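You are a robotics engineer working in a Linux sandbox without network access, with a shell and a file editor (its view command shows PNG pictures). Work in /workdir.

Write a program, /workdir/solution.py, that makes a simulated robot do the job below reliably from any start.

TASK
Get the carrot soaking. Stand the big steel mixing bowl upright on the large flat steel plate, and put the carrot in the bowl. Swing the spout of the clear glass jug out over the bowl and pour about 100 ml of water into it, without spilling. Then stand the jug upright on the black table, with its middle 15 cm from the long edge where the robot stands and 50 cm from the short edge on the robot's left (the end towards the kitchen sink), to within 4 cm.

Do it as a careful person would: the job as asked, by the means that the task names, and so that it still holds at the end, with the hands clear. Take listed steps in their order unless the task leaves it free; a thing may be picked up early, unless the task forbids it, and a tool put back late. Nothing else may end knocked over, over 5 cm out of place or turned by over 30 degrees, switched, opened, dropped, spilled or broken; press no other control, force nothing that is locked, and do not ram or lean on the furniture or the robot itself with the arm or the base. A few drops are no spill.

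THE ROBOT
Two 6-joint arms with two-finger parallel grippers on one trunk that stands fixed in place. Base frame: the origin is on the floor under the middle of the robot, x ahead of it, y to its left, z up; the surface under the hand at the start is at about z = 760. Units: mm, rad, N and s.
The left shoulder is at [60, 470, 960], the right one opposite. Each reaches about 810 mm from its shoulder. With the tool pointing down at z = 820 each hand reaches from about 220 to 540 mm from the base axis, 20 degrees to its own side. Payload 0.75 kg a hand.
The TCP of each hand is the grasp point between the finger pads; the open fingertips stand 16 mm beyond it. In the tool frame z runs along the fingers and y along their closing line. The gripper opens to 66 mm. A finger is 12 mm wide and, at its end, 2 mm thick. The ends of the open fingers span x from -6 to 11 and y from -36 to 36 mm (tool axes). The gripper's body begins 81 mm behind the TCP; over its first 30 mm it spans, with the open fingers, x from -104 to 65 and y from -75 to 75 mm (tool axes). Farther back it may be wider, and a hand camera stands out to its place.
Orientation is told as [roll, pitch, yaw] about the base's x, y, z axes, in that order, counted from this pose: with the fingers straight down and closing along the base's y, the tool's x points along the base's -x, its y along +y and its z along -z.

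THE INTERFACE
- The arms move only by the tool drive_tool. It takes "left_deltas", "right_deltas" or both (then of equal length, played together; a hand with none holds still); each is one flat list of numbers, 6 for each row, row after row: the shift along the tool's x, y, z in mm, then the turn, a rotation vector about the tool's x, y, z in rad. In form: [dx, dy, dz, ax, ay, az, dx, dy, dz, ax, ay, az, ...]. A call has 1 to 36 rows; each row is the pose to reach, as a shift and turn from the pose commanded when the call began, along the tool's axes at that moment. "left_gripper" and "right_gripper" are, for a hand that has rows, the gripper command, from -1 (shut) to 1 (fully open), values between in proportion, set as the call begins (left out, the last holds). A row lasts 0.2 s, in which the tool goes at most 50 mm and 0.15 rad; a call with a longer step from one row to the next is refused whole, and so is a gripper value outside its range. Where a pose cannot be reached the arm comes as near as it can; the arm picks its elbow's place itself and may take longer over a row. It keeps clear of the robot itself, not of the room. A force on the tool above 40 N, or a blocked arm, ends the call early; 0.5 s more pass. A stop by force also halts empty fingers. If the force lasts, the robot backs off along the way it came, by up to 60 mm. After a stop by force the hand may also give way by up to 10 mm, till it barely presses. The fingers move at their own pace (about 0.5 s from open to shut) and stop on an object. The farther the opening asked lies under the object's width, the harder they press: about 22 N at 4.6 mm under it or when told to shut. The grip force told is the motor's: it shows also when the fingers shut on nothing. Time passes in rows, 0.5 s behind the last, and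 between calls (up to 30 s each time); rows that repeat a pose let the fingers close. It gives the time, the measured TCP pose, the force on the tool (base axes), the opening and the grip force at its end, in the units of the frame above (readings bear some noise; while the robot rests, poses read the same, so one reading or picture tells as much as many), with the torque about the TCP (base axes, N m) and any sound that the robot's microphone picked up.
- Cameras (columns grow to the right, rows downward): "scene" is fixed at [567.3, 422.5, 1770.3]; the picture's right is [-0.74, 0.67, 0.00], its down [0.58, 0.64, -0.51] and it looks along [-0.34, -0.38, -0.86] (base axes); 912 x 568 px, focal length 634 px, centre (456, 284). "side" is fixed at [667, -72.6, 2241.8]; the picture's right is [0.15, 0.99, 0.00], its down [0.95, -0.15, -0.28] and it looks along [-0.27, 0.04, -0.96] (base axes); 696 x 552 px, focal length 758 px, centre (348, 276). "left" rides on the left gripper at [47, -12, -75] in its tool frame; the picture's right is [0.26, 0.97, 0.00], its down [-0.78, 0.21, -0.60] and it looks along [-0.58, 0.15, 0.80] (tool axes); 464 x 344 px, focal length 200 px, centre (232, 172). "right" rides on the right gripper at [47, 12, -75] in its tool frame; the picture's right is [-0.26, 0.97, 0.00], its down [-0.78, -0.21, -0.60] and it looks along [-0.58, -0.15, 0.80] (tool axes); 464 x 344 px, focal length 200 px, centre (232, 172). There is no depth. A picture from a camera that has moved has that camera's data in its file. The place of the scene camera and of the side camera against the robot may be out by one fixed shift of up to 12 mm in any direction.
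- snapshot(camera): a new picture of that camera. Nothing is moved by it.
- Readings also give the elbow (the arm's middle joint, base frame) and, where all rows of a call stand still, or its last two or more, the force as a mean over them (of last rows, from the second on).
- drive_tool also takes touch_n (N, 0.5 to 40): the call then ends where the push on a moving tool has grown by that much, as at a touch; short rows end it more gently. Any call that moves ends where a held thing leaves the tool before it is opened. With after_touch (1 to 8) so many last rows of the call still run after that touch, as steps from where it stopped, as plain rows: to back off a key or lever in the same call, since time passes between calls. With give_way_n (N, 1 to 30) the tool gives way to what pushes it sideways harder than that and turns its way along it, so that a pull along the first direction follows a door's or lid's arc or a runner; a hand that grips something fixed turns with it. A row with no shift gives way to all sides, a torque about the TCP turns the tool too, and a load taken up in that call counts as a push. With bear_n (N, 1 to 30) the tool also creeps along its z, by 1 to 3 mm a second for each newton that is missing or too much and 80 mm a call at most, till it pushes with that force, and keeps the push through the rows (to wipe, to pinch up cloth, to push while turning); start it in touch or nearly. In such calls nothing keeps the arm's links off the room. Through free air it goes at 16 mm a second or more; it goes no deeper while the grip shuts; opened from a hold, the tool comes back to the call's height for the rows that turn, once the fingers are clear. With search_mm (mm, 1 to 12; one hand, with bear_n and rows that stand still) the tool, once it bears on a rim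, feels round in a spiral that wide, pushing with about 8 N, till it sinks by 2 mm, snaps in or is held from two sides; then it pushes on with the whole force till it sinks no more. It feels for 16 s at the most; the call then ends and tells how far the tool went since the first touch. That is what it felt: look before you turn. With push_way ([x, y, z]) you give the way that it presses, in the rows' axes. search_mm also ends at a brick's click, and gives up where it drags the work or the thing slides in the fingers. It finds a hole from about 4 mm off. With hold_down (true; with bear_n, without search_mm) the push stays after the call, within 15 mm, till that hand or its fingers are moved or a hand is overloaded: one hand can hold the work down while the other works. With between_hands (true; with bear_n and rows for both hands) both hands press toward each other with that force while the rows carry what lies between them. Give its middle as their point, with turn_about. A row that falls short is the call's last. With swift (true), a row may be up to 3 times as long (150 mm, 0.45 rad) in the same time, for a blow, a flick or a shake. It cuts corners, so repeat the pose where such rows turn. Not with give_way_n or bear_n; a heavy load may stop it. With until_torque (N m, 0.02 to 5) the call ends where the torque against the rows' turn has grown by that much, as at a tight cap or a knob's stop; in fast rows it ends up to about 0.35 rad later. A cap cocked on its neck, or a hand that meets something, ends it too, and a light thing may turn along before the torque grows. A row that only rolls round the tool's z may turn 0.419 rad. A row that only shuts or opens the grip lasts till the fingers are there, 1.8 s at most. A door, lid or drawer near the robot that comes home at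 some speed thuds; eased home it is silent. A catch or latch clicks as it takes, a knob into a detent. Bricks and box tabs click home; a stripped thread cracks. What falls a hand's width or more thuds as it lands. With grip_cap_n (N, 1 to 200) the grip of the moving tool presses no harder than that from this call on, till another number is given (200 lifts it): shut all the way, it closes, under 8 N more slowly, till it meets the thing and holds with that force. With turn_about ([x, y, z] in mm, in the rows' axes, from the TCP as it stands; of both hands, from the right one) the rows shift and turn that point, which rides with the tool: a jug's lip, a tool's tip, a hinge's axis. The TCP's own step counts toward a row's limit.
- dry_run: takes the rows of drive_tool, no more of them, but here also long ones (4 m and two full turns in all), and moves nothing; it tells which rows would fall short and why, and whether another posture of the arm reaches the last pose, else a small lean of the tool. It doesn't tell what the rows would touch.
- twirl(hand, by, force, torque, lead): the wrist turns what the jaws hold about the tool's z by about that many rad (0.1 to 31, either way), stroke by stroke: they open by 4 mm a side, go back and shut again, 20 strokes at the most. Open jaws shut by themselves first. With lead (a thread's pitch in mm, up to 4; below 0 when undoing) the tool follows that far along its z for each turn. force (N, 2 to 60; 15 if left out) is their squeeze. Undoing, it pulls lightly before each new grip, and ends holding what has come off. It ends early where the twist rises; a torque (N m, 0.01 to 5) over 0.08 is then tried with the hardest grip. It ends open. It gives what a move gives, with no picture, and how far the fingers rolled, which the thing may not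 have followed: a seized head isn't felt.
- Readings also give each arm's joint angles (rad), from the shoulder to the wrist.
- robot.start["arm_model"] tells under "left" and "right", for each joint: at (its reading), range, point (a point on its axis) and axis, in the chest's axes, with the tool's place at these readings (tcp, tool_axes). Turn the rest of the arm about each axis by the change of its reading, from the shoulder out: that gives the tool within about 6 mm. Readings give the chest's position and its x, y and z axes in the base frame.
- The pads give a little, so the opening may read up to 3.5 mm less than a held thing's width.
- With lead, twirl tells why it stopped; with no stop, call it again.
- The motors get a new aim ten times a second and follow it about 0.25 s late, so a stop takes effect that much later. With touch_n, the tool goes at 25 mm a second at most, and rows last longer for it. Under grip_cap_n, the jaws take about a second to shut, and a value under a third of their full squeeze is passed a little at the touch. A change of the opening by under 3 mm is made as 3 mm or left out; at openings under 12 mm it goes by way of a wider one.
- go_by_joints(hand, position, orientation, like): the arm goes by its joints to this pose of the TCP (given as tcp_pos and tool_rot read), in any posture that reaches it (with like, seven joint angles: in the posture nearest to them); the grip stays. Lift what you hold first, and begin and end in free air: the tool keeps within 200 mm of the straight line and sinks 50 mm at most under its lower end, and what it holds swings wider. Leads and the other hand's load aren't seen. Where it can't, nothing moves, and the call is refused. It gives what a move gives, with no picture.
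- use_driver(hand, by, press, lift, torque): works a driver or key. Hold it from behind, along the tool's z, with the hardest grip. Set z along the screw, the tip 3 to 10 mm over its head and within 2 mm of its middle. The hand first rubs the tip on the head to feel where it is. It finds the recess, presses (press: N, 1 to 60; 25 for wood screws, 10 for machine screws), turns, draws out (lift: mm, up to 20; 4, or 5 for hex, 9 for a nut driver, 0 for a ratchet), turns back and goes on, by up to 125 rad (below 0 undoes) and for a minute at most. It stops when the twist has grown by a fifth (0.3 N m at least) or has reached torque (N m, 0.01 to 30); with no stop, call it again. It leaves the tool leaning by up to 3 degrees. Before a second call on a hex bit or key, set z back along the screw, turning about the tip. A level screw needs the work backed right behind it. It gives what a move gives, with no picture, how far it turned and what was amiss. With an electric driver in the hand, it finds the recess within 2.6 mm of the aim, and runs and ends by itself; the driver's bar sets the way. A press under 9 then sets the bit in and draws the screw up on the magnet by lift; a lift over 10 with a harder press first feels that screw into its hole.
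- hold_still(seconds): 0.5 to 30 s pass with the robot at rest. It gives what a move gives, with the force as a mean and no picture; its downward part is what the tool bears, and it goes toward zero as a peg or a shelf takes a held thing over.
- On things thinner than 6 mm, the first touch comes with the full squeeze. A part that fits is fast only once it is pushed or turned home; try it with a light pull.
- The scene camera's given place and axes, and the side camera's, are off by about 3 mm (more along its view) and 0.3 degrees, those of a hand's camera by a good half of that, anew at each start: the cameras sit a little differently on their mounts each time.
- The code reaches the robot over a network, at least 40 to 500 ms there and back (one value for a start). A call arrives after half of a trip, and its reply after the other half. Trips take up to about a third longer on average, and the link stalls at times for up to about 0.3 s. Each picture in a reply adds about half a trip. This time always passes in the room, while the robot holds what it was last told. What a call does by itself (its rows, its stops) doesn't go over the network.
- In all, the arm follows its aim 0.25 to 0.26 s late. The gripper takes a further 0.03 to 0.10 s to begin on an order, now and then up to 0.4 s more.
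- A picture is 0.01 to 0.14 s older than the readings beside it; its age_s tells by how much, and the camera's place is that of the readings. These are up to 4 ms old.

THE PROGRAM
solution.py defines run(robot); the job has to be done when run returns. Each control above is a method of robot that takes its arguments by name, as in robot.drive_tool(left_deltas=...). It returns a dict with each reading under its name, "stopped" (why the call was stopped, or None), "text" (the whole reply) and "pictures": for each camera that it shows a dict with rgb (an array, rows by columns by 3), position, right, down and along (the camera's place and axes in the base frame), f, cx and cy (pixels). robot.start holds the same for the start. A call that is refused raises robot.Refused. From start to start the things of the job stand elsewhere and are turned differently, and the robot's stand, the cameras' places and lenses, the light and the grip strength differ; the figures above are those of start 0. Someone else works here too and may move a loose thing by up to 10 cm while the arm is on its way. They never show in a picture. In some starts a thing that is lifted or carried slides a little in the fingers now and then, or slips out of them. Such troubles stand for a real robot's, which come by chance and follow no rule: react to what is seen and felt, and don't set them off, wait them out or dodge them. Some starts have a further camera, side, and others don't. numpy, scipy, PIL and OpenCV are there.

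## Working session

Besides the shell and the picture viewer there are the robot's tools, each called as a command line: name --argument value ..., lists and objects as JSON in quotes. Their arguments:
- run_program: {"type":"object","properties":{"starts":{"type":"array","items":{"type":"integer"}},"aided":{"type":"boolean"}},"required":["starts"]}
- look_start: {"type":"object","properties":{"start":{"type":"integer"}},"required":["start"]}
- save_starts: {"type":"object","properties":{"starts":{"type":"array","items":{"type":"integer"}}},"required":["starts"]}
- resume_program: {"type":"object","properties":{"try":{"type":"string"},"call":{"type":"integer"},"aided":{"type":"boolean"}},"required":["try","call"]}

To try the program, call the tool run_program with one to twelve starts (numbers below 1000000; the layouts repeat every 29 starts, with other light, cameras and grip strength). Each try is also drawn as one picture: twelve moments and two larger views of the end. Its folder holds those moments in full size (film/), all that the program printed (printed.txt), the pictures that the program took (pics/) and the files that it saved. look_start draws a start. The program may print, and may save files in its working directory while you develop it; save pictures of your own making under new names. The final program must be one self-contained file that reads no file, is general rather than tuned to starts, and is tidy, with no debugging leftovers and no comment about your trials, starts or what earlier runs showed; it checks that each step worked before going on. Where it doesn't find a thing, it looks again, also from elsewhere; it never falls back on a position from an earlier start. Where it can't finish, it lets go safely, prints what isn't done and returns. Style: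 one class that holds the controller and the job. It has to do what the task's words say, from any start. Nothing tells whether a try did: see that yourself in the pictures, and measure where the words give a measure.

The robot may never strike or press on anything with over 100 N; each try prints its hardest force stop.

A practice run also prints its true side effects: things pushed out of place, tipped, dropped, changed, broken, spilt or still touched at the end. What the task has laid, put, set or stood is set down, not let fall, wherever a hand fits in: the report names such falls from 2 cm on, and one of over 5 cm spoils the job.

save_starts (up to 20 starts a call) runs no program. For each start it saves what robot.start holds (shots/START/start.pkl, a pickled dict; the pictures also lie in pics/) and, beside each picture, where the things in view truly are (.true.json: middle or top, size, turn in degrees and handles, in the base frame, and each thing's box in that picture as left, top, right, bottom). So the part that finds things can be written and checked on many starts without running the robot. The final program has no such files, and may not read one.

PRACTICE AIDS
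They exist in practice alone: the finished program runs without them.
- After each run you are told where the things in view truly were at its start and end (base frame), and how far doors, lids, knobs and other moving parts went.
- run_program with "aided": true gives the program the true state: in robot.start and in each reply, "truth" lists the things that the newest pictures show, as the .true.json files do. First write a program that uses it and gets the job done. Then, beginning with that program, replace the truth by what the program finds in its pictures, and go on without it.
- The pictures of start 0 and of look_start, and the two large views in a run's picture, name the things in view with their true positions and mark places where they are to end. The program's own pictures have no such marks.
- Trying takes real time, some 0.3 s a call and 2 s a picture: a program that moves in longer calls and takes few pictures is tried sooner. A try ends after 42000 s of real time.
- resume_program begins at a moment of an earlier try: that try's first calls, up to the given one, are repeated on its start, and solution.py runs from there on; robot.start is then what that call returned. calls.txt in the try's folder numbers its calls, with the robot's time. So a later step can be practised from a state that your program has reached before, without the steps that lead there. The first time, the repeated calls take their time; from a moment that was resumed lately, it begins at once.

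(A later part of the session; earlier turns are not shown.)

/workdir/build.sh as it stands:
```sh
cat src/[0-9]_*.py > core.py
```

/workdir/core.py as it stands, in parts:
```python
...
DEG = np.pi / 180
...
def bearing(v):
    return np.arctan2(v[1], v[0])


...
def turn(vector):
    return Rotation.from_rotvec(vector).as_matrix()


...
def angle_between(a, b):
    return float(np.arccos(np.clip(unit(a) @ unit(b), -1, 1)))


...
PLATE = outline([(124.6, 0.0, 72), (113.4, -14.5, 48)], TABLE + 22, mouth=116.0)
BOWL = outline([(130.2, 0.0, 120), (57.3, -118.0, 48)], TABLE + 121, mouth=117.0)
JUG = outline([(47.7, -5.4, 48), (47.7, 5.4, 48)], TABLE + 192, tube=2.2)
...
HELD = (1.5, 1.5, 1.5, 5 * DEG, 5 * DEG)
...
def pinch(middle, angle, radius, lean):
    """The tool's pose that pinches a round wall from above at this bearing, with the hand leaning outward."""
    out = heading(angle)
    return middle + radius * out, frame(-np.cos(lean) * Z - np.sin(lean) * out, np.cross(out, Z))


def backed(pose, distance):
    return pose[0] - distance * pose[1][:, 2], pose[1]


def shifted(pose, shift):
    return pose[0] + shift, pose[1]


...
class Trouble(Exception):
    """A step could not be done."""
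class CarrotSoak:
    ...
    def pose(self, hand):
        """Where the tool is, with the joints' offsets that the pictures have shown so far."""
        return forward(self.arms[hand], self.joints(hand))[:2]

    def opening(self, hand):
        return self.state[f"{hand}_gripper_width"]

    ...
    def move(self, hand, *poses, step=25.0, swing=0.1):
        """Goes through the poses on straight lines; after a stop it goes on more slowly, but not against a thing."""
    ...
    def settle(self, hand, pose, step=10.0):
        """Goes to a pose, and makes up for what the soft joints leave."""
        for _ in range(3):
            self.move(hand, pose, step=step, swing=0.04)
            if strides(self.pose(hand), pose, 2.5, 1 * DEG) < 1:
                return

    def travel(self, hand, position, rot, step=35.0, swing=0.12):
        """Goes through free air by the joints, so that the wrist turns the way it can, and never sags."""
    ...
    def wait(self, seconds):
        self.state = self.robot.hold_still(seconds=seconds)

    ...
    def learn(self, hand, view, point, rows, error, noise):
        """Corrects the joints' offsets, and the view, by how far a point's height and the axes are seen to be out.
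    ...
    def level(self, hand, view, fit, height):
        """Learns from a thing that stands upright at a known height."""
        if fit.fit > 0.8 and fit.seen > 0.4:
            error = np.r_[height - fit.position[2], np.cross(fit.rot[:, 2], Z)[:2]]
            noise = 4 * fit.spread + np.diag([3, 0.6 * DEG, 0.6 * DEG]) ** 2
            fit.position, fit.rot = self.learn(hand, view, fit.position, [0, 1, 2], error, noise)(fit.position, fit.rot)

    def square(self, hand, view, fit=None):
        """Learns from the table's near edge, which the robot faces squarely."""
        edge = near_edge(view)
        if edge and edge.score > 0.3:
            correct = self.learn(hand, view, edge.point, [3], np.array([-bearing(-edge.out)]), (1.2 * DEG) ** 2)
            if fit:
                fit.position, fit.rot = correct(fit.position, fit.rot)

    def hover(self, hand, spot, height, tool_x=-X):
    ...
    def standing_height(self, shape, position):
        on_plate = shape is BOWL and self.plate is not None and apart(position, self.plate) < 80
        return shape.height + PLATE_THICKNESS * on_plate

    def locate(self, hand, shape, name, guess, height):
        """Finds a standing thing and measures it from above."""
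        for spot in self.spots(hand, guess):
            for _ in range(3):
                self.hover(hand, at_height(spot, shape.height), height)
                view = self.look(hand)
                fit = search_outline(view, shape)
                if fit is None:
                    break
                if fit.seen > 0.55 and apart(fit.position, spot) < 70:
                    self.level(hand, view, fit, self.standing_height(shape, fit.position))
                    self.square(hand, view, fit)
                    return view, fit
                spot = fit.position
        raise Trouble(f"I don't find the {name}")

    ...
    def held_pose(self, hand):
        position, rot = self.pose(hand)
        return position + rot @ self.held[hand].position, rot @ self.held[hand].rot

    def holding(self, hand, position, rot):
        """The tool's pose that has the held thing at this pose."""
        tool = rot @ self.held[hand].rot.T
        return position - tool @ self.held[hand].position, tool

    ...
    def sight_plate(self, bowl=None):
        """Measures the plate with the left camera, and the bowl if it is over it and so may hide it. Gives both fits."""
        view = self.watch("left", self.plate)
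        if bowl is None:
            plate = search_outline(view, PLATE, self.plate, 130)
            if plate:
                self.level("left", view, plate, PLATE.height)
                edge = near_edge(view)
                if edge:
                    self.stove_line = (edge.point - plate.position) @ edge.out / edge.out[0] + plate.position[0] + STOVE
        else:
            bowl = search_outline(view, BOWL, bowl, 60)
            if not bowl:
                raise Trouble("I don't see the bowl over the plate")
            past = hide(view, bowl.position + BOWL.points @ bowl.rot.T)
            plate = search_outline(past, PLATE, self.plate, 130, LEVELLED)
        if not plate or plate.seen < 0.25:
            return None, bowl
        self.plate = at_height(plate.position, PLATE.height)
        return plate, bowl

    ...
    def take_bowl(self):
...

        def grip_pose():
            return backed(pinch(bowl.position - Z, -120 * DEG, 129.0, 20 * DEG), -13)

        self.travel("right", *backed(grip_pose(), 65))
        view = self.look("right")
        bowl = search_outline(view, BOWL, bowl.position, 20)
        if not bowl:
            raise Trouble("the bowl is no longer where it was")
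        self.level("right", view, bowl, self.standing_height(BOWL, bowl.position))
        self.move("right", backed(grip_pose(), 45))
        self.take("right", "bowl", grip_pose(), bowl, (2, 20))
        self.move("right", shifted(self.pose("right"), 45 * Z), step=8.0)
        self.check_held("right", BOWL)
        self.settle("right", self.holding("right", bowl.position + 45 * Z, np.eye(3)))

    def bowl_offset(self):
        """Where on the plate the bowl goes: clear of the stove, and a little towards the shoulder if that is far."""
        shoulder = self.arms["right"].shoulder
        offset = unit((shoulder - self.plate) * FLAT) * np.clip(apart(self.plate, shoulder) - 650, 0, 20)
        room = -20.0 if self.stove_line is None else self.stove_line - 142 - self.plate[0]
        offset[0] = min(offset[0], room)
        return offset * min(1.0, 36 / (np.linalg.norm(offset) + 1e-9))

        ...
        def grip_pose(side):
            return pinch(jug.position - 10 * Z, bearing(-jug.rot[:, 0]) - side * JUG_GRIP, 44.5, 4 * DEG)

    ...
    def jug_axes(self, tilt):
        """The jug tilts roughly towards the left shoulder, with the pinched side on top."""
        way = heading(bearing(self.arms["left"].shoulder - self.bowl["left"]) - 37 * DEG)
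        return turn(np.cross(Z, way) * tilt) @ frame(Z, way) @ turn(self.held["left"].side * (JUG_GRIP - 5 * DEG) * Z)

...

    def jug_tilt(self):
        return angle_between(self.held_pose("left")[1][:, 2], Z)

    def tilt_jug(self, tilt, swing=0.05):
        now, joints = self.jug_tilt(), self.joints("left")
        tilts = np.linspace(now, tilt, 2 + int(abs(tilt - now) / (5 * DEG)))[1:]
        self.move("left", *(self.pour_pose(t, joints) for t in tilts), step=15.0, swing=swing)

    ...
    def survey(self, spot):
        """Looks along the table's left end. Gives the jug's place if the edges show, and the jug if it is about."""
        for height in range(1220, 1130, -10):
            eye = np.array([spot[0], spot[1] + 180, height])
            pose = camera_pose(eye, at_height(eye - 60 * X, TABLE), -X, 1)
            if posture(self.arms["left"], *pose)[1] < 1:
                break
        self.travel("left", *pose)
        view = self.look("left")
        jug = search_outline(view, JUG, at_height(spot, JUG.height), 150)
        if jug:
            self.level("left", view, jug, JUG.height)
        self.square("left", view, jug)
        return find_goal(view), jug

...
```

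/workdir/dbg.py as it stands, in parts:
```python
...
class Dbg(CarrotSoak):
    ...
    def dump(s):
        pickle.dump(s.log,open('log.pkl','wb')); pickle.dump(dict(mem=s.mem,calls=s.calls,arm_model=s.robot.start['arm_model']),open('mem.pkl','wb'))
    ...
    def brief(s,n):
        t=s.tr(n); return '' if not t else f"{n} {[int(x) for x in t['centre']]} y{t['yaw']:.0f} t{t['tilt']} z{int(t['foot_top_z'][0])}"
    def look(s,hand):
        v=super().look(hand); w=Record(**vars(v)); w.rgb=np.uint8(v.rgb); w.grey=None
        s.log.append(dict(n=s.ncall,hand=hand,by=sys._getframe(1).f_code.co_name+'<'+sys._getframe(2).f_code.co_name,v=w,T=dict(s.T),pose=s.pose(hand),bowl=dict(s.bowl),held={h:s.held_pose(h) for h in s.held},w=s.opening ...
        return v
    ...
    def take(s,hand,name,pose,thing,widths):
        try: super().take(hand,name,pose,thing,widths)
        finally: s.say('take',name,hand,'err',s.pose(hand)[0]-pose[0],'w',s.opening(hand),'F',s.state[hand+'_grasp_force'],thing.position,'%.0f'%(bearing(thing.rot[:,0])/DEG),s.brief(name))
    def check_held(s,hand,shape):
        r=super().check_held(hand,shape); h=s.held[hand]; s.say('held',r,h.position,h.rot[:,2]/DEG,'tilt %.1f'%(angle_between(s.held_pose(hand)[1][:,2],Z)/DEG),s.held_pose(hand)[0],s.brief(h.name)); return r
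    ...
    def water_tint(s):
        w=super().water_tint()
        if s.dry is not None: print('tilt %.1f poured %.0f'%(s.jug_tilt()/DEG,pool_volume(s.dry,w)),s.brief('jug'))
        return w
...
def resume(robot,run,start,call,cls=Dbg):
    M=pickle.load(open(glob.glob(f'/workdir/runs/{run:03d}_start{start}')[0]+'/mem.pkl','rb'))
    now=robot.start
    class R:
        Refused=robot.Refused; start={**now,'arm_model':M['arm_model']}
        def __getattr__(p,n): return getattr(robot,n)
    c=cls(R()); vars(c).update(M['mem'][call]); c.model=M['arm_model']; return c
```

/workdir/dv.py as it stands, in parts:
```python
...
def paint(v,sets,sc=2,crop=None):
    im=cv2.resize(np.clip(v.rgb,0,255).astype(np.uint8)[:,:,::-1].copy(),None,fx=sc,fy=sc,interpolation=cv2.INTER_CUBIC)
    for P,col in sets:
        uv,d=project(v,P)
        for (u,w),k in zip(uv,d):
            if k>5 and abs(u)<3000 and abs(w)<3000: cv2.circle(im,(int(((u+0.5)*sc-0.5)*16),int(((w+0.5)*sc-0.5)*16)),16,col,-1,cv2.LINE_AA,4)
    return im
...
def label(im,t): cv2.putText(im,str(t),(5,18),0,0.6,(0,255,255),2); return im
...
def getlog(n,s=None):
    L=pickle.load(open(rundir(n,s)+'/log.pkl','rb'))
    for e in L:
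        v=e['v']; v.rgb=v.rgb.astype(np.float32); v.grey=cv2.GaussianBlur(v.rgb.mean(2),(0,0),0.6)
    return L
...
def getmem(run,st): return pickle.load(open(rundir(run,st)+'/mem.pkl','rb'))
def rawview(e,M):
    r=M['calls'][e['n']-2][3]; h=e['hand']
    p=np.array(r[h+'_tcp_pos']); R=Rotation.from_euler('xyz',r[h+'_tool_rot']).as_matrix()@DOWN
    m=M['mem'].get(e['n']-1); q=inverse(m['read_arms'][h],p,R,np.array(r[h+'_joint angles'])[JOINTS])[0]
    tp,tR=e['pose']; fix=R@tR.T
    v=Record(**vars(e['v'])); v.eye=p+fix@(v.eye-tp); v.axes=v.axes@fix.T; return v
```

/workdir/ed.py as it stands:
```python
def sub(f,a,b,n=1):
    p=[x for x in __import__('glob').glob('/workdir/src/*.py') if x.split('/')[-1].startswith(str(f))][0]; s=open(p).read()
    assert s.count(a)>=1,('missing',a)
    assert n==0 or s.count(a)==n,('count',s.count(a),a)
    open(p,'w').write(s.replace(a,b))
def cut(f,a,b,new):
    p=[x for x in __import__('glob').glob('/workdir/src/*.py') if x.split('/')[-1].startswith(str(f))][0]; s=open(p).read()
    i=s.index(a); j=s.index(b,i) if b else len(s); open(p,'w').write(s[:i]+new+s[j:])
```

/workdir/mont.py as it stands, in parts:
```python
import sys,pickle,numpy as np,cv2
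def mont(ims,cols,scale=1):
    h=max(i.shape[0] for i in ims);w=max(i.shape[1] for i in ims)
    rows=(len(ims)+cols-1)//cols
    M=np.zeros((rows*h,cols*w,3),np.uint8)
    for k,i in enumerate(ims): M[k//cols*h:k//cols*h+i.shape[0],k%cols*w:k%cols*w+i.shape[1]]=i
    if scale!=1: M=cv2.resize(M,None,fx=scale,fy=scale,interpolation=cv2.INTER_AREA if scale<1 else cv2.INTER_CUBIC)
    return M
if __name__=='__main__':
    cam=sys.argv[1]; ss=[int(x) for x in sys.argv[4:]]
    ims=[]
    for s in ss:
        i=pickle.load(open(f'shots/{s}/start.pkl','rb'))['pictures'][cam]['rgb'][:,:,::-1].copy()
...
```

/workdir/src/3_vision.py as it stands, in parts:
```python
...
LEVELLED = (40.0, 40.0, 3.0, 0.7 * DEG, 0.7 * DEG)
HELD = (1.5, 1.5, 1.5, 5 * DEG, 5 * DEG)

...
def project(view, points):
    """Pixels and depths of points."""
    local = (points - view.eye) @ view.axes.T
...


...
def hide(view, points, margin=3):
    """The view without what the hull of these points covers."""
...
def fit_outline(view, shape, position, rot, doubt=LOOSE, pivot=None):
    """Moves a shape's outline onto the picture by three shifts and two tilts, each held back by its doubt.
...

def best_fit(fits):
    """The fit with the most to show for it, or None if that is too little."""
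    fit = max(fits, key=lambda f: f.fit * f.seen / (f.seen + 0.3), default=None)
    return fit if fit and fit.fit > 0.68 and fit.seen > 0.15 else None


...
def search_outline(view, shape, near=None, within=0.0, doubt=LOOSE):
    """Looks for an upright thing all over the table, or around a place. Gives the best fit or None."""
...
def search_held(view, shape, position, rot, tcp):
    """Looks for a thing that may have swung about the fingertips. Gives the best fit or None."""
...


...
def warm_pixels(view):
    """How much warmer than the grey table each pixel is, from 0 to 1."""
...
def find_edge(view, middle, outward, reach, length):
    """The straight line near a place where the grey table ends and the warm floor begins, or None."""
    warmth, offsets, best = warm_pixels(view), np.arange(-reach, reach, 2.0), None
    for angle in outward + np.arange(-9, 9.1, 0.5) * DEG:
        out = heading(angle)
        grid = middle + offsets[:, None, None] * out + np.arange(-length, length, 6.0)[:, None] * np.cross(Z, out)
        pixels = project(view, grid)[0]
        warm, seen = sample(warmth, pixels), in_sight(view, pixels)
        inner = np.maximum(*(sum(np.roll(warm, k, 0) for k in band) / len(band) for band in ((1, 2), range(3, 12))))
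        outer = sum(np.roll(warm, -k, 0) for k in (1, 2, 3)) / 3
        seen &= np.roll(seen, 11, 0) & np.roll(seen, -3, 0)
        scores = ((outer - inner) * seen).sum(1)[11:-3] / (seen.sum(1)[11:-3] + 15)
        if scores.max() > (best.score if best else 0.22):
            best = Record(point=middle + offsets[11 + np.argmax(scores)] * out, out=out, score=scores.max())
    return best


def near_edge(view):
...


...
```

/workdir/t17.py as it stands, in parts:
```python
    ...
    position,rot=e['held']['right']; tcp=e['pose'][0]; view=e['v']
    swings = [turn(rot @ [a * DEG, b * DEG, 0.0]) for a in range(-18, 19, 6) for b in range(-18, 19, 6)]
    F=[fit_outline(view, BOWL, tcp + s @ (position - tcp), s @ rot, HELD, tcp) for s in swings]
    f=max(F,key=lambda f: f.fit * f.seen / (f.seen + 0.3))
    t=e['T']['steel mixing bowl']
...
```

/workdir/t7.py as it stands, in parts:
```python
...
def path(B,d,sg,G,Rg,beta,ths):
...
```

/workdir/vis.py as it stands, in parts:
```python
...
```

View /workdir/v/m.png

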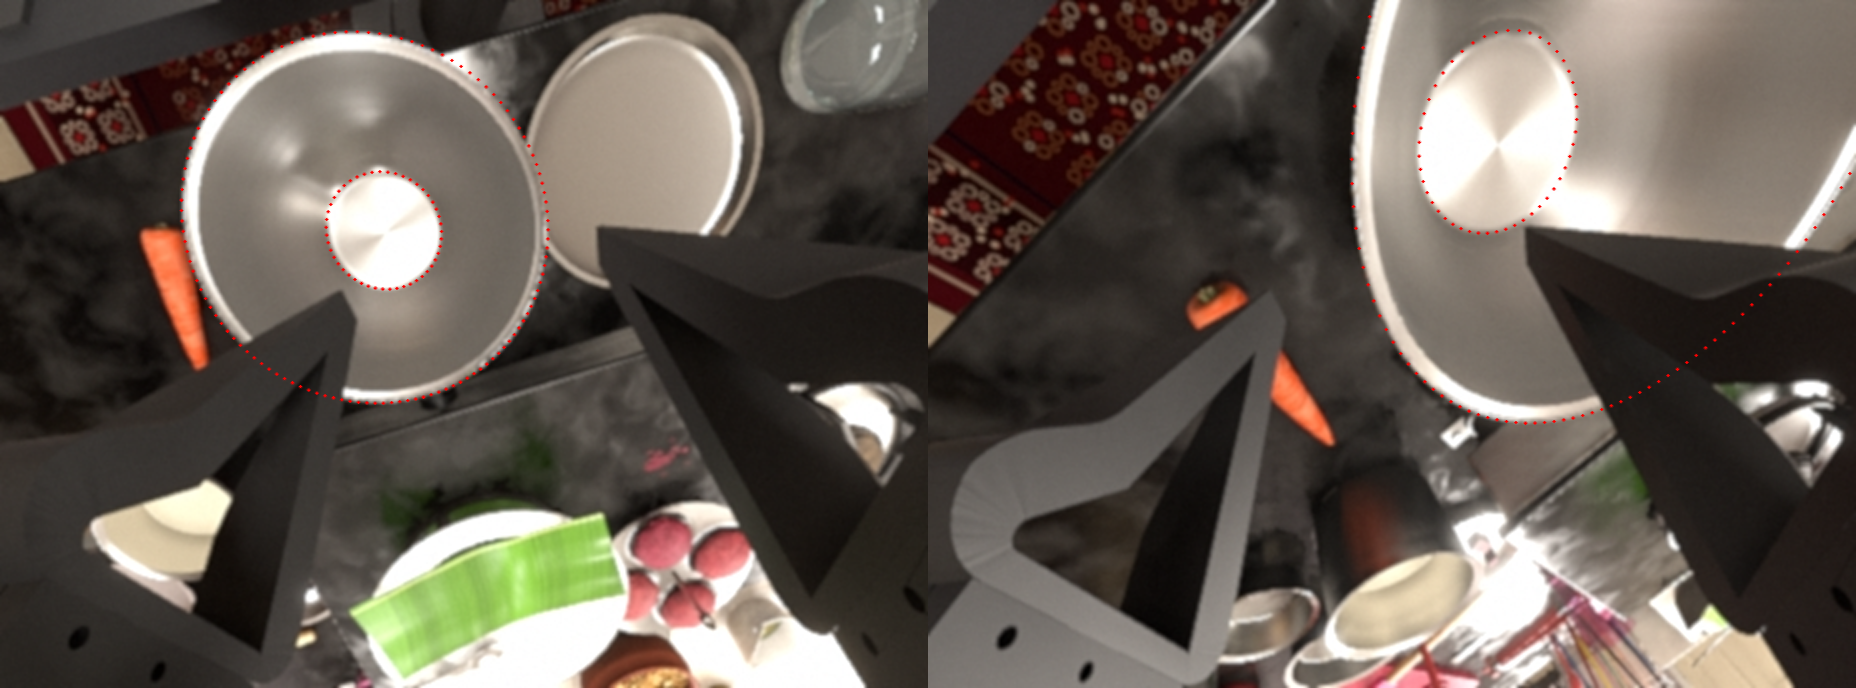

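```bash
cd /workdir && cat > t19.py <<'E'
from dv import *
ims=[]
for r,s in [(23,2),(23,6),(23,13),(23,4),(23,1),(23,27),(22,18),(22,20)]:
  L=getlog(r,s); M=getmem(r,s); out=[]
  for k,e in enumerate(L[:7]):
    if 'check' not in e['by']:
        v=rawview(e,M)
        name,shape,h=('steel mixing bowl',BOWL,881.) if e['hand']=='right' else ('large steel plate',PLATE,782.)
        t=e['T'][name]
        f=search_outline(v,shape,np.array(t['centre'][:2]+[h]),40)
        if not f: continue
        fix=turn(np.cross(f.rot[:,2],Z)); p=v.eye+fix@(f.position-v.eye); v.axes=v.axes@fix.T; v.eye=v.eye+(np.array(t['centre'][:2]+[h])-p)
        ed=near_edge(v)
        out.append(f"{e['hand'][0]}{k} {e['by'][:6]} "+('-' if not ed else '%.1f (%.2f) x%.0f'%(bearing(-ed.out)/DEG,ed.score,ed.point[0]+np.tan(bearing(-ed.out))*(ed.point[1]-t['centre'][1]))))
        if (s,k) in ((2,3),(2,4)): ims.append(paint(v,[(ed.point+np.arange(-400,400,10)[:,None]*np.cross(Z,ed.out),(0,255,0))],2)); ims.append(cv2.resize(cv2.cvtColor(np.uint8(255*warm_pixels(v)),8),None,fx=2,fy=2))
  print(s,*out,sep=' | ')
cv2.imwrite('v/m.png',cv2.resize(mont(ims,2),None,fx=.7,fy=.7))
E
python t19.py
```

```text
2 | l0 locate - | l1 locate - | l2 watch< 2.0 (0.70) x224 | r3 locate 8.5 (0.31) x187 | r4 take_b 3.0 (0.70) x225 | l6 watch< 2.0 (0.66) x225
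6 | l0 locate 0.5 (0.58) x223 | l1 watch< -2.0 (0.68) x223 | r2 locate -0.0 (0.43) x221 | r3 take_b -0.5 (0.65) x222 | l5 watch< -2.5 (0.66) x222
13 | l0 locate -0.5 (0.60) x221 | l1 watch< 3.0 (0.63) x224 | r2 locate 0.5 (0.45) x222 | r3 locate 0.5 (0.42) x223 | r4 take_b 4.0 (0.58) x223 | l6 watch< 2.5 (0.60) x224
4 | l0 locate 2.0 (0.31) x225 | l1 watch< 1.5 (0.72) x225 | r2 locate -1.0 (0.32) x221 | r3 take_b -2.0 (0.55) x225 | l5 watch< 2.5 (0.70) x223
1 | l0 locate 2.5 (0.27) x226 | l1 watch< 1.0 (0.41) x222 | r2 locate 6.5 (0.40) x221 | r3 take_b 7.5 (0.65) x221 | l5 watch< 1.0 (0.43) x222
27 | l0 locate 4.0 (0.48) x273 | l1 locate - | l2 watch< 5.0 (0.65) x272 | r3 locate -0.5 (0.54) x275 | r4 take_b 0.5 (0.71) x274 | l6 watch< 5.0 (0.66) x273
18 | l0 locate -1.5 (0.64) x224 | l1 locate - | l2 watch< 1.0 (0.74) x226 | r3 locate 9.0 (0.26) x185 | r4 take_b 2.0 (0.46) x225
20 | l0 locate -0.5 (0.47) x227 | l1 locate - | l2 watch< 1.0 (0.70) x226 | r3 locate 0.5 (0.39) x219 | r4 take_b -2.0 (0.54) x220
```

View /workdir/v/m.png

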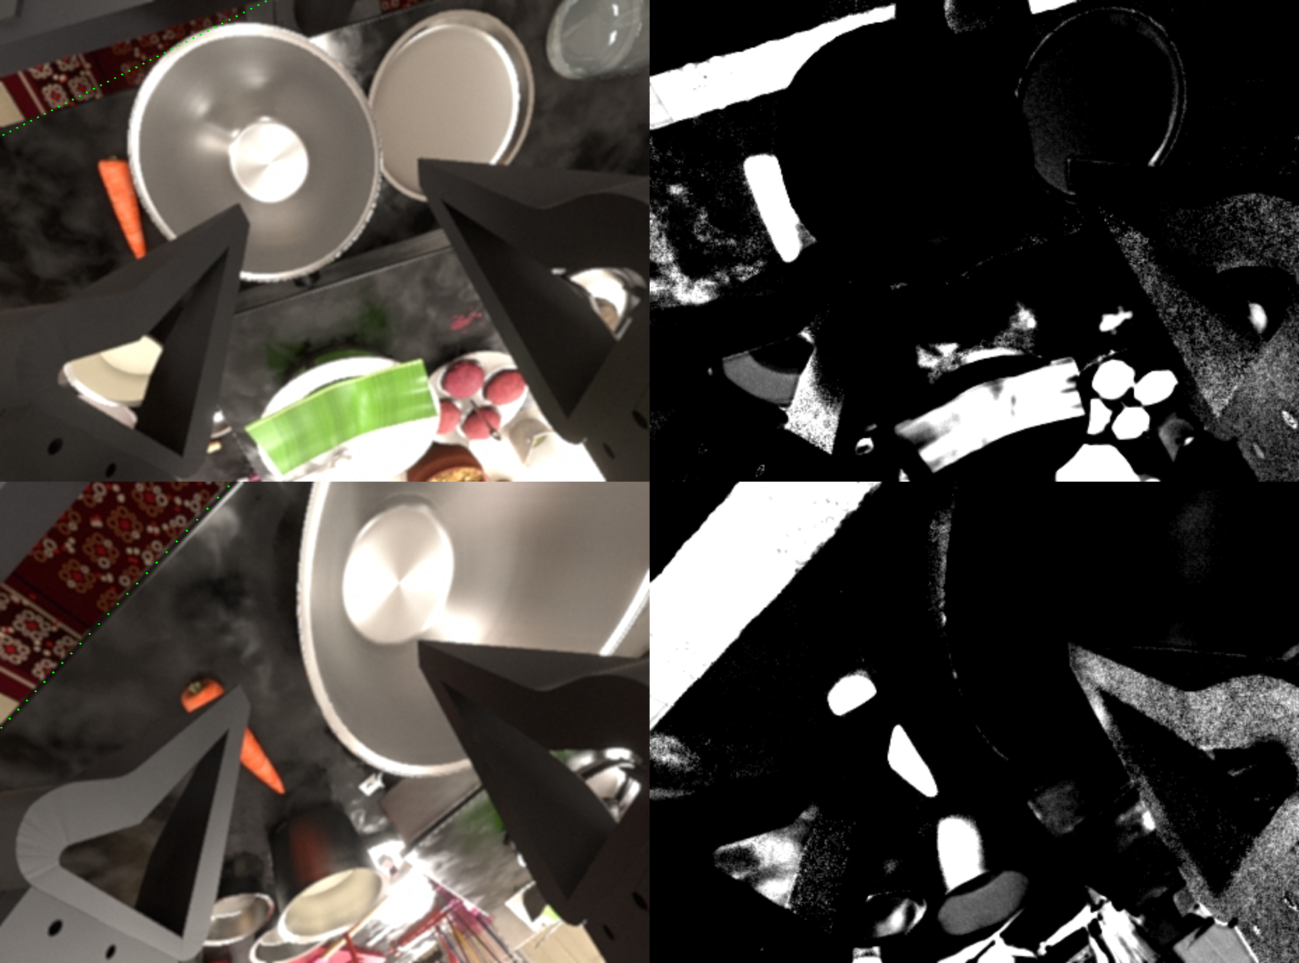

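```bash
cd /workdir && cat > e3.py <<'E'
from ed import *
sub(3,"HELD = (1.5, 1.5, 1.5, 5 * DEG, 5 * DEG)","HELD = (3.0, 3.0, 3.0, 5 * DEG, 5 * DEG)")
sub(3,'''def best_fit(fits):
    """The fit with the most to show for it, or None if that is too little."""
    fit = max(fits, key=lambda f: f.fit * f.seen / (f.seen + 0.3), default=None)
    return fit if fit and fit.fit > 0.68 and fit.seen > 0.15 else None
''','''def best_fit(fits, least=0.68):
    """The fit with the most to show for it, or None if that is too little."""
    fit = max(fits, key=lambda f: f.fit * f.seen / (f.seen + 0.3), default=None)
    return fit if fit and fit.fit > least and fit.seen > 0.15 else None
''')
sub(3,'''    swings = [turn(rot @ [a * DEG, b * DEG, 0.0]) for a in range(-18, 19, 6) for b in range(-18, 19, 6)]
    return best_fit([fit_outline(view, shape, tcp + s @ (position - tcp), s @ rot, HELD, tcp) for s in swings])
''','''    angles = np.mgrid[-24:25:6, -24:25:6, -6:7:6].reshape(3, -1).T
    swings = [turn(rot @ a * DEG) for a in angles if np.abs(a * [1, 1, 3]).sum() < 31]
    return best_fit([fit_outline(view, shape, tcp + s @ (position - tcp), s @ rot, HELD, tcp) for s in swings], shape.least)
''')
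sub(3,"np.arange(-9, 9.1, 0.5)","np.arange(-12, 12.1, 0.5)")
E
python e3.py; sh build.sh; cat > t20.py <<'E'
from dv import *
BOWL.least=0.3; JUG.least=0.3
for r,s in [(24,13),(23,2),(23,6),(23,13),(23,4),(23,1),(23,27),(22,18),(22,20)]:
  for k,e in enumerate(getlog(r,s)):
    if 'check_held' in e['by']:
        h=e['hand']; shape,name=(BOWL,'steel mixing bowl') if h=='right' else (JUG,'glass jug')
        t0=time.time(); f=search_held(e['v'],shape,*e['held'][h],e['pose'][0]); p,R=e['pose']
        print(r,s,k,name[:5],'w',e['w'],f and f"{f.fit:.2f}/{f.seen:.2f} t{angle_between(f.rot[:,2],Z)/DEG:.1f} true {e['T'][name]['tilt']} {R.T@(f.position-p)} {R.T@f.rot[:,2]/DEG}",'%.1fs'%(time.time()-t0))
E
python t20.py
```

```text
24 13 2 steel w 4.8 0.69/0.37 t17.3 true 15 [  9.3 105.4  70.9] [ -2.4  34.6 -45.6] 0.6s
24 13 3 steel w 4.8 0.66/0.38 t18.5 true 15 [ 10.6 104.6  72.3] [ -2.4  36.  -44.5] 0.6s
24 13 6 steel w 14.1 0.81/0.29 t1.4 true 1 [ -1.4 122.6  22.6] [  1.1  19.5 -53.9] 0.6s
24 13 7 steel w 14.7 0.76/0.29 t2.7 true 2 [ -2.4 122.1  25.7] [ -2.1  20.  -53.6] 0.6s
24 13 10 steel w 12.2 0.76/0.29 t0.6 true 0 [ -7.9 121.7  15. ] [  0.1  18.7 -54.1] 0.6s
24 13 11 steel w 11.5 0.75/0.29 t0.5 true 0 [ -7.5 122.1  13.2] [ -0.1  18.6 -54.2] 0.6s
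24 13 14 steel w 11.5 0.73/0.28 t0.7 true 0 [ -2.6 122.   11.9] [ -0.5  19.  -54.1] 0.6s
24 13 15 steel w 11.5 0.72/0.28 t0.6 true 0 [ -2.2 122.1  12.8] [ -0.2  18.7 -54.2] 0.5s
24 13 18 steel w 4.5 0.85/0.32 t3.5 true 3 [ -2.4 115.2  38.3] [  0.4  21.6 -53.1] 0.5s
24 13 19 steel w 4.5 0.87/0.33 t3.3 true 3 [ -2.8 114.8  37.8] [  0.2  21.8 -53. ] 0.5s
24 13 22 steel w 14.1 0.74/0.30 t9.8 true 10 [ -5.6 122.2  23.4] [ -1.1  19.  -54. ] 0.6s
24 13 23 steel w 14.1 0.76/0.29 t9.3 true 9 [ -5.7 122.   23.5] [ -1.2  19.1 -54. ] 0.6s
24 13 26 steel w 12.2 0.77/0.29 t10.2 true 10 [ -4.3 122.2  15.7] [ -1.1  18.7 -54.2] 0.6s
24 13 27 steel w 12.2 0.69/0.29 t9.2 true 10 [ -4.5 121.8  15.8] [ -1.2  18.7 -54.2] 0.6s
24 13 30 steel w 17.6 0.57/0.33 t1.6 true 0 [  0.5 118.5  39.3] [  1.5  27.  -50.5] 0.6s
24 13 31 steel w 17.6 0.62/0.33 t1.2 true 0 [ -0.8 118.4  39.6] [  1.4  26.8 -50.6] 0.6s
24 13 34 steel w 16.3 0.62/0.33 t1.3 true 1 [  0.2 117.6  35.3] [  1.2  27.3 -50.4] 0.6s
24 13 35 steel w 16.3 0.72/0.33 t1.3 true 0 [ -0.  117.3  35.4] [  1.2  27.4 -50.3] 0.6s
24 13 38 steel w 17.6 0.74/0.34 t0.8 true 1 [ -3.8 118.8  42.4] [  0.7  25.1 -51.5] 0.5s
24 13 39 steel w 17.3 0.71/0.32 t22.2 true 2 [ -2.2 131.2   1.5] [ 10.5   7.6 -55.8] 0.6s
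24 13 42 steel w 23.7 0.55/0.40 t23.3 true 23 [  4.9 101.2  67.7] [ -0.2  39.3 -41.7] 0.6s
24 13 43 steel w 23.0 0.53/0.40 t21.5 true 21 [  6.4 104.4  67.5] [ -0.3  37.9 -42.9] 0.5s
24 13 46 steel w 11.5 0.77/0.29 t1.0 true 1 [ -3.  121.8  13.1] [ -0.1  18.6 -54.2] 0.6s
24 13 47 steel w 11.5 0.79/0.29 t0.1 true 1 [ -2.7 122.3  13.5] [  0.   18.7 -54.2] 0.6s
23 2 5 steel w 13.4 0.76/0.25 t7.4 true 7 [ 10.  124.1  12.5] [ -0.2  11.9 -56.1] 0.6s
23 2 19 glass w 3.1 0.93/0.40 t1.3 true 0 [ 5.  45.5 -8.3] [ -0.4   2.9 -57.2] 0.6s
23 2 20 glass w 3.1 0.93/0.40 t1.7 true 2 [ 5.1 45.4 -8.8] [ -0.    3.6 -57.2] 0.5s
23 2 22 glass w 3.1 0.92/0.40 t29.5 true 28 [ 3.4 43.3 -9.8] [ -0.2   3.5 -57.2] 0.6s
23 2 23 glass w 3.6 0.91/0.34 t47.7 true 49 [  3.1  42.9 -10.3] [ -1.3  -3.  -57.2] 0.6s
23 2 41 glass w 3.1 0.95/0.41 t7.1 true 7 [ 4.4 43.9 -7.4] [ -0.7   3.7 -57.2] 0.5s
23 6 4 steel w 5.7 0.75/0.31 t14.7 true 10 [  2.7 112.9  52. ] [ -6.8  30.5 -48. ] 0.6s
23 6 19 glass w 3.0 0.97/0.42 t1.5 true 0 [ 5.1 43.4 -6.7] [ -0.9   2.6 -57.2] 0.6s
23 6 20 glass w 3.0 0.96/0.42 t0.4 true 1 [ 4.8 43.1 -6.3] [ -0.9   2.5 -57.2] 0.6s
23 6 22 glass w 2.7 0.93/0.47 t31.4 true 30 [ 4.7 42.  -1.2] [ -1.7   5.3 -57. ] 0.5s
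23 6 23 glass w 3.9 0.92/0.41 t46.4 true 47 [ 4.6 40.9 -4.2] [ -3.5  -2.4 -57.1] 0.6s
23 6 41 glass w 2.7 0.97/0.48 t8.6 true 8 [ 4.9 44.   0.8] [ -2.7   5.5 -57. ] 0.6s
23 13 5 steel w 5.4 0.72/0.32 t14.8 true 11 [  2.6 109.8  55.3] [ -7.1  30.9 -47.7] 0.6s
23 13 10 steel w 14.7 0.82/0.29 t1.2 true 1 [  4.5 121.6  31.5] [  0.3  20.2 -53.6] 0.6s
23 13 15 steel w 4.2 0.85/0.32 t2.2 true 2 [ -0.9 115.7  33.7] [  0.3  21.  -53.3] 0.6s
23 13 20 steel w 14.7 0.82/0.29 t3.1 true 3 [ -4.2 121.4  31.4] [ -2.1  20.2 -53.6] 0.6s
23 13 25 steel w 15.0 0.84/0.30 t1.6 true 1 [ -2.9 122.1  28.6] [ -0.   19.8 -53.8] 0.6s
23 13 29 steel w 4.2 0.85/0.32 t2.0 true 1 [ -1.2 115.8  35.7] [  0.4  21.2 -53.2] 0.6s
23 4 4 steel w 4.3 0.87/0.27 t1.7 true 2 [ 10.4 117.2  29.3] [ -1.7  18.7 -54.1] 0.6s
23 4 17 glass w 4.6 0.80/0.38 t1.3 true 0 [  4.5  46.1 -10.5] [  1.4   4.4 -57.1] 0.6s
23 4 18 glass w 4.6 0.87/0.39 t3.1 true 3 [ 4.7 46.7 -9.8] [  0.3   5.3 -57.1] 0.6s
23 4 20 glass w 4.6 0.82/0.36 t28.1 true 26 [  4.7  43.7 -11.6] [  1.    4.4 -57.1] 0.6s
23 4 21 glass w 5.4 0.83/0.32 t48.4 true 48 [  5.7  43.4 -13.7] [  3.5  -2.2 -57.1] 0.6s
23 4 38 glass w 4.2 0.75/0.43 t8.6 true 8 [ 3.8 47.3 -5.7] [  1.8   5.4 -57. ] 0.6s
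23 1 4 steel w 3.7 0.88/0.30 t0.9 true 0 [  0.5 120.1  30.4] [ -0.1  20.2 -53.6] 0.6s
23 1 18 glass w 3.4 0.92/0.38 t0.6 true 1 [ 5.2 45.6 -9.2] [  0.3   4.8 -57.1] 0.6s
23 1 19 glass w 3.4 0.91/0.40 t0.8 true 2 [ 4.7 46.2 -9.4] [  0.6   4.9 -57.1] 0.6s
23 1 21 glass w 2.7 0.91/0.39 t30.5 true 28 [  5.   41.5 -11. ] [ -0.2   6.4 -56.9] 0.6s
23 1 22 glass w 3.7 0.82/0.34 t45.3 true 46 [  5.1  41.9 -10.7] [ -1.3  -2.7 -57.2] 0.7s
23 1 38 glass w 2.7 0.94/0.46 t9.5 true 8 [ 4.  44.3 -2.1] [ -3.5   5.9 -56.9] 0.6s
23 27 5 steel w 4.1 0.66/0.30 t2.5 true 1 [  2.9 117.1  31.7] [ -0.1  21.6 -53.1] 0.6s
23 27 22 glass w 4.1 0.90/0.38 t0.4 true 0 [ 5.4 45.5 -9.9] [ -0.    3.8 -57.2] 0.6s
23 27 23 glass w 3.8 0.83/0.36 t2.6 true 2 [  5.9  45.2 -10.2] [ -0.5   2.9 -57.2] 0.5s
23 27 25 glass w 3.5 0.92/0.31 t24.7 true 25 [  7.1  43.6 -11.9] [ -0.3  -1.3 -57.3] 0.6s
23 27 26 glass w 3.5 0.92/0.30 t52.0 true 54 [  6.7  44.  -11.5] [ -1.3  -3.3 -57.2] 0.5s
23 27 42 glass w 3.8 0.94/0.36 t4.4 true 5 [  7.   46.3 -10.3] [ -0.7   3.2 -57.2] 0.6s
22 18 5 steel w 4.0 0.84/0.29 t0.9 true 0 [ -1.1 119.   31.4] [ -1.   20.2 -53.6] 0.6s
22 18 28 glass w 4.7 0.92/0.39 t1.0 true 1 [  5.4  43.5 -10.6] [ -0.4   2.8 -57.2] 0.6s
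22 18 29 glass w 4.7 0.96/0.38 t2.3 true 3 [  6.   43.9 -11.1] [ -0.2   3.2 -57.2] 0.6s
22 18 31 glass w 3.7 0.82/0.32 t23.6 true 23 [  5.5  42.  -12.9] [  0.4  -2.7 -57.2] 0.6s
22 18 32 glass w 3.7 0.95/0.31 t51.6 true 53 [  5.   42.  -12.5] [ -1.4  -3.7 -57.2] 0.6s
22 18 47 glass w 3.7 0.96/0.35 t4.8 true 4 [  5.7  41.8 -12.6] [ -0.3   0.4 -57.3] 0.6s
22 20 5 steel w 14.5 0.77/0.29 t0.7 true 0 [ -4.6 124.1  24.9] [  0.2  18.5 -54.2] 0.6s
22 20 12 steel w 4.0 0.86/0.29 t1.6 true 1 [  5.6 117.8  32.9] [ -1.   20.7 -53.4] 0.6s
22 20 19 steel w 3.8 0.84/0.30 t0.7 true 0 [  4.4 118.3  30.6] [  0.   20.2 -53.6] 0.5s
22 20 25 steel w 3.8 0.84/0.30 t0.9 true 1 [  1.6 117.9  30.7] [ -0.3  20.2 -53.6] 0.6s
22 20 31 steel w 4.5 0.88/0.29 t1.7 true 2 [  3.1 119.5  26.7] [ -0.4  17.6 -54.5] 0.6s
22 20 42 glass w 3.2 0.94/0.39 t1.4 true 2 [  6.7  43.2 -10.1] [  1.    2.8 -57.2] 0.6s
22 20 43 glass w 3.5 0.92/0.39 t2.6 true 4 [  6.2  43.1 -10.4] [  0.7   3.2 -57.2] 0.7s
22 20 45 glass w 3.2 0.82/0.36 t29.6 true 27 [  6.4  42.8 -12.4] [  1.    4.  -57.1] 0.6s
22 20 46 glass w 3.8 0.83/0.29 t52.9 true 50 [  6.8  40.6 -17.1] [ -2.5   2.1 -57.2] 0.6s
22 20 62 glass w 2.8 0.98/0.46 t7.9 true 8 [ 4.3 44.2 -1.7] [ -2.3   5.  -57. ] 0.6s
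```

```bash
cd /workdir && cat > e4.py <<'E'
from ed import *
sub(3,"for s in swings], shape.least)","for s in swings], 0.5)")
sub(5,'''        edge = near_edge(view)
        if edge and edge.score > 0.3:
            correct = self.learn(hand, view, edge.point, [3], np.array([-bearing(-edge.out)]), (1.2 * DEG) ** 2)
            if fit:
                fit.position, fit.rot = correct(fit.position, fit.rot)
''','''        edge = near_edge(hide(view, fit.position + shape.points) if fit else view)
        if edge and edge.score > 0.38:
            correct = self.learn(hand, view, edge.point, [3], np.array([-bearing(-edge.out)]), (1.2 * DEG) ** 2)
            if fit:
                fit.position, fit.rot = correct(fit.position, fit.rot)
''')
sub(5,"def square(self, hand, view, fit=None):","def square(self, hand, view, shape, fit):")
sub(5,"self.square(hand, view, fit)","self.square(hand, view, shape, fit)")
sub(6,'self.square("left", view, jug)','self.square("left", view, JUG, jug)')
cut(6,"        def grip_pose():\n            return backed(pinch(bowl","    def bowl_offset",'''        def grip_pose():
            return backed(pinch(bowl.position - Z, -120 * DEG, 128.0, 19 * DEG), -30)

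        self.travel("right", *backed(grip_pose(), 85))
        view = self.look("right")
        bowl = search_outline(view, BOWL, bowl.position, 20)
        if not bowl:
            raise Trouble("the bowl is no longer where it was")
        self.level("right", view, bowl, self.standing_height(BOWL, bowl.position))
        self.square("right", view, BOWL, bowl)
        self.move("right", backed(grip_pose(), 62))
        self.take("right", "bowl", grip_pose(), bowl, (7, 20))
        self.move("right", shifted(self.pose("right"), 45 * Z), step=8.0)
        self.check_held("right", BOWL)
        if not 7 < self.opening("right") < 20 or self.held_tilt("right") > 12 * DEG:
            raise Trouble("the bowl hangs askew in the fingers")
        self.settle("right", self.holding("right", bowl.position + 45 * Z, np.eye(3)))

''')
sub(6,'''    def jug_tilt(self):
        return angle_between(self.held_pose("left")[1][:, 2], Z)

''','')
sub(6,"self.jug_tilt()",'self.held_tilt("left")',0)
sub(5,'''    def holding(self, hand''','''    def held_tilt(self, hand):
        return angle_between(self.held_pose(hand)[1][:, 2], Z)

    def holding(self, hand''')
sub(6,'''                self.level("left", view, plate, PLATE.height)
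''','''                self.level("left", view, plate, PLATE.height)
                self.square("left", view, PLATE, plate)
''')
E
python e4.py; sh build.sh; sed -i 's/s.jug_tilt()/s.held_tilt("left")/' dbg.py; python -c "import dbg"; grep -n "hold_still" runs/023_start4/calls.txt | tail -3;  grep -n "hold_still" runs/023_start1/calls.txt | tail -3; tail -22 runs/023_start4/dbg.txt | cut -c1-150; sed -n 74,84p runs/023_start4/calls.txt
```

```text
114:114 201.8 s hold_still
117:117 205.6 s hold_still
120:120 211.2 s hold_still
117:117 212.6 s hold_still
120:120 216.4 s hold_still
123:123 222.2 s hold_still
[74 145s] held True [  4.6  44.5 -10. ] [  0.7   3.2 -57.2] tilt 26.9 [ 372.5  169.4 1140.9] jug [369, 110, 1077] y69 t26 z929
[76 149s] held True [  5.7  43.6 -13.4] [  4.1  -2.5 -57.1] tilt 48.0 [ 385.4   76.7 1083.9] jug [382, -6, 1048] y60 t48 z893
tilt 61.9 poured 0 jug [362, -44, 1041] y47 t62 z894
tilt 69.6 poured 0 jug [352, -56, 1032] y38 t70 z893
tilt 71.0 poured 0 jug [347, -56, 1027] y35 t71 z890
tilt 72.5 poured 0 jug [346, -58, 1028] y33 t73 z893
tilt 73.9 poured 0 jug [344, -59, 1026] y31 t74 z892
tilt 75.5 poured 0 jug [340, -58, 1024] y28 t76 z893
tilt 77.4 poured 0 jug [338, -59, 1024] y25 t78 z896
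tilt 78.1 poured 0 jug [331, -58, 1020] y22 t79 z893
tilt 80.1 poured 0 jug [329, -57, 1021] y19 t81 z897
tilt 81.4 poured 0 jug [325, -55, 1020] y16 t82 z899
tilt 83.0 poured 0 jug [321, -53, 1019] y12 t84 z900
tilt 84.2 poured 50 jug [317, -52, 1019] y9 t85 z902
tilt 86.0 poured 64 jug [312, -49, 1020] y5 t87 z907
tilt 86.6 poured 97 jug [310, -47, 1020] y3 t88 z908
tilt 71.9 poured 105 jug [351, -62, 1025] y34 t72 z889
The bowl holds about 105 ml of water.
[125 229s] held True [ 4.6 47.7 -6.3] [  2.6   6.6 -56.9] tilt 9.8 [ 385.8  352.2 1145.5] jug [349, 346, 1068] y2 t8 z942
[134 244s] survey [371.  352.2 760. ] [370. 370. 760.] [387.3 356.6 954.4] 0.94/0.68 jug [363, 357, 873] y1 t0 z760
The jug stands 6 mm from its place.
Done.
74 145.3 s snapshot
75 148.8 s drive_tool
76 149.1 s snapshot
77 151.3 s drive_tool
78 151.4 s snapshot
79 151.6 s snapshot
80 155.1 s drive_tool
81 157.7 s hold_still
82 157.8 s snapshot
83 159.1 s drive_tool
84 161.7 s hold_still
```

```bash
cd /workdir && cat > cal.py <<'E'
import sys; sys.path.insert(0,'/workdir')
from dbg import *
def dump_rest(c,final=118):
    c.tilt_jug(50*DEG)
    p,r=c.held_pose('left')
    c.move('left',c.holding('left',np.array([330,290,1060.]),r),step=15.0,swing=0.07)
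    for t in range(60,final+1,6):
        c.move('left',c.holding('left',np.array([330,290,1040.]),c.jug_axes(t*DEG)),step=15.0,swing=0.05)
    c.wait(15.0); c.look('left'); print('dumped at',c.held_tilt('left')/DEG,c.brief('jug'))
    c.move('left',c.holding('left',np.array([330,290,1060.]),c.jug_axes(50*DEG)),step=15.0,swing=0.05)
E
cat > solution.py <<'E'
import sys; sys.path.insert(0,'/workdir')
from cal import *
def run(robot):
    c=resume(robot,23,4,121)
    try: dump_rest(c)
    finally: c.dump()
E
```

```text
(no output)
```

resume_program --try "023_start4" --call 121 --aided true

```text
start 4: the program ran to its end; ended at 253 s after 16 calls; force stops 1, the hardest at 40 N; side effects: jug tipped; spilled 194 ml or g; jug is still touched; something was spilt; picture: runs/025_start4/film.png
truly, at the start (base frame, mm): steel mixing bowl middle [360.0, -223.0, 822.0], turned 4.0 degrees; large steel plate middle [390.0, 79.0, 772.0], turned -83.0 degrees; carrot middle [280.0, -470.0, 776.0], turned -1.0 degrees; glass jug middle [302.0, 338.0, 873.0], turned -79.0 degrees; black glass table top [350.0, -100.0, 760.0], turned 90.0 degrees; big burner knob middle [510.0, -197.0, 843.0], turned to 0.0 degrees (shut 0.0, open 160.0); small burner knob middle [510.0, 163.0, 843.0], turned to 0.0 degrees (shut 0.0, open 160.0); banana leaf middle [659.0, -197.0, 950.0], its own corners [[721.0, -299.0, 954.0], [702.0, -86.0, 955.0], [598.0, -95.0, 959.0], [616.0, -308.0, 958.0]], 100% lying open; white plate middle [685.0, -197.0, 944.0], turned 90.0 degrees
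truly, at the end (base frame, mm): steel mixing bowl middle [379.0, 85.0, 826.0], turned 7.0 degrees; large steel plate middle [391.0, 81.0, 772.0], turned -84.0 degrees; carrot middle [384.0, 102.0, 808.0], turned -114.0 degrees; glass jug middle [325.0, 215.0, 1026.0], turned 55.0 degrees; black glass table top [350.0, -100.0, 760.0], turned 90.0 degrees; small burner knob middle [510.0, 163.0, 843.0], turned to 0.0 degrees (shut 0.0, open 160.0); idli pot lid middle [578.0, 470.0, 909.0], turned 90.0 degrees; idli pot middle [578.0, 470.0, 821.0], turned 118.0 degrees; big burner knob middle [510.0, -197.0, 843.0], turned to 0.0 degrees (shut 0.0, open 160.0); cauliflower middle [330.0, 615.0, 826.0], turned 90.0 degrees
truly, parts that move: big burner knob turns from 0 (shut) to 160 (open) degrees: 0 at the start, 0 to 0 on the way, 0 at the end; small burner knob turns from 0 (shut) to 160 (open) degrees: 0 at the start, 0 to 0 on the way, 0 at the end
[123 214s] STOP drive_tool stopped in row 4 (left hand): the force on the tool passed its limit at 40 N  [-17.3, 12.2, -15.2] [0.1, -0.8, 0.7]
dumped at 114.18090288024817 jug [318, 225, 1098] y-43 t113 z953
```

```bash
cd /workdir && cat > solution.py <<'E'
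import sys; sys.path.insert(0,'/workdir')
from cal import *
def run(robot):
    c=resume(robot,23,4,79)
    try: dump_rest(c)
    finally: c.dump()
E
```

```text
(no output)
```

resume_program --try "023_start4" --call 79 --aided true

```text
start 4: the program ran to its end; ended at 198 s after 18 calls; force stops 2, the hardest at 40 N; side effects: jug tipped; spilled 330 ml or g; jug is still touched; something was spilt; picture: runs/026_start4/film.png
truly, at the start (base frame, mm): steel mixing bowl middle [360.0, -223.0, 822.0], turned 4.0 degrees; large steel plate middle [390.0, 79.0, 772.0], turned -83.0 degrees; carrot middle [280.0, -470.0, 776.0], turned -1.0 degrees; glass jug middle [302.0, 338.0, 873.0], turned -79.0 degrees; black glass table top [350.0, -100.0, 760.0], turned 90.0 degrees; big burner knob middle [510.0, -197.0, 843.0], turned to 0.0 degrees (shut 0.0, open 160.0); small burner knob middle [510.0, 163.0, 843.0], turned to 0.0 degrees (shut 0.0, open 160.0); banana leaf middle [659.0, -197.0, 950.0], its own corners [[721.0, -299.0, 954.0], [702.0, -86.0, 955.0], [598.0, -95.0, 959.0], [616.0, -308.0, 958.0]], 100% lying open; white plate middle [685.0, -197.0, 944.0], turned 90.0 degrees
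truly, at the end (base frame, mm): steel mixing bowl middle [379.0, 84.0, 826.0], turned 6.0 degrees; large steel plate middle [391.0, 81.0, 772.0], turned -84.0 degrees; carrot middle [385.0, 102.0, 808.0], turned -115.0 degrees; glass jug middle [327.0, 212.0, 1024.0], turned 55.0 degrees; black glass table top [350.0, -100.0, 760.0], turned 90.0 degrees; small burner knob middle [510.0, 163.0, 843.0], turned to 0.0 degrees (shut 0.0, open 160.0); idli pot lid middle [578.0, 470.0, 909.0], turned 90.0 degrees; idli pot middle [578.0, 470.0, 821.0], turned 118.0 degrees; big burner knob middle [510.0, -197.0, 843.0], turned to 0.0 degrees (shut 0.0, open 160.0); cauliflower middle [330.0, 615.0, 826.0], turned 90.0 degrees
truly, parts that move: big burner knob turns from 0 (shut) to 160 (open) degrees: 0 at the start, 0 to 0 on the way, 0 at the end; small burner knob turns from 0 (shut) to 160 (open) degrees: 0 at the start, 0 to 0 on the way, 0 at the end
[81 154s] STOP drive_tool stopped in row 4 (left hand): the force on the tool passed its limit at 40 N  [-18.0, 12.4, -16.6] [-0.8, -2.6, -0.3]
[82 155s] STOP drive_tool stopped in row 5 (left hand): the force on the tool passed its limit at 40 N  [-14.1, 12.5, -12.9] [-0.8, -1.2, 0.8]
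dumped at 114.49065378738786 jug [321, 221, 1101] y-44 t114 z956
```

```bash
cd /workdir && cat > t21.py <<'E'
from dv import *
ims=[]
for s in (4,1,2):
    L=[e for e in getlog(23,s) if 'water_tint' in e['by']]
    for e in [L[0]]+L[-4:]:
        v=e['v']; c=project(v,e['bowl']['right']-110*Z)[0].astype(int)
        im=np.uint8(v.rgb[max(c[1]-50,0):c[1]+50,c[0]-55:c[0]+55,::-1]); im=cv2.resize(im,(385,350),interpolation=cv2.INTER_CUBIC)
        ims.append(label(im,f"s{s} [{e['n']}]"))
cv2.imwrite('v/m.png',mont(ims,5))
E
python t21.py
```

```text
(no output)
```

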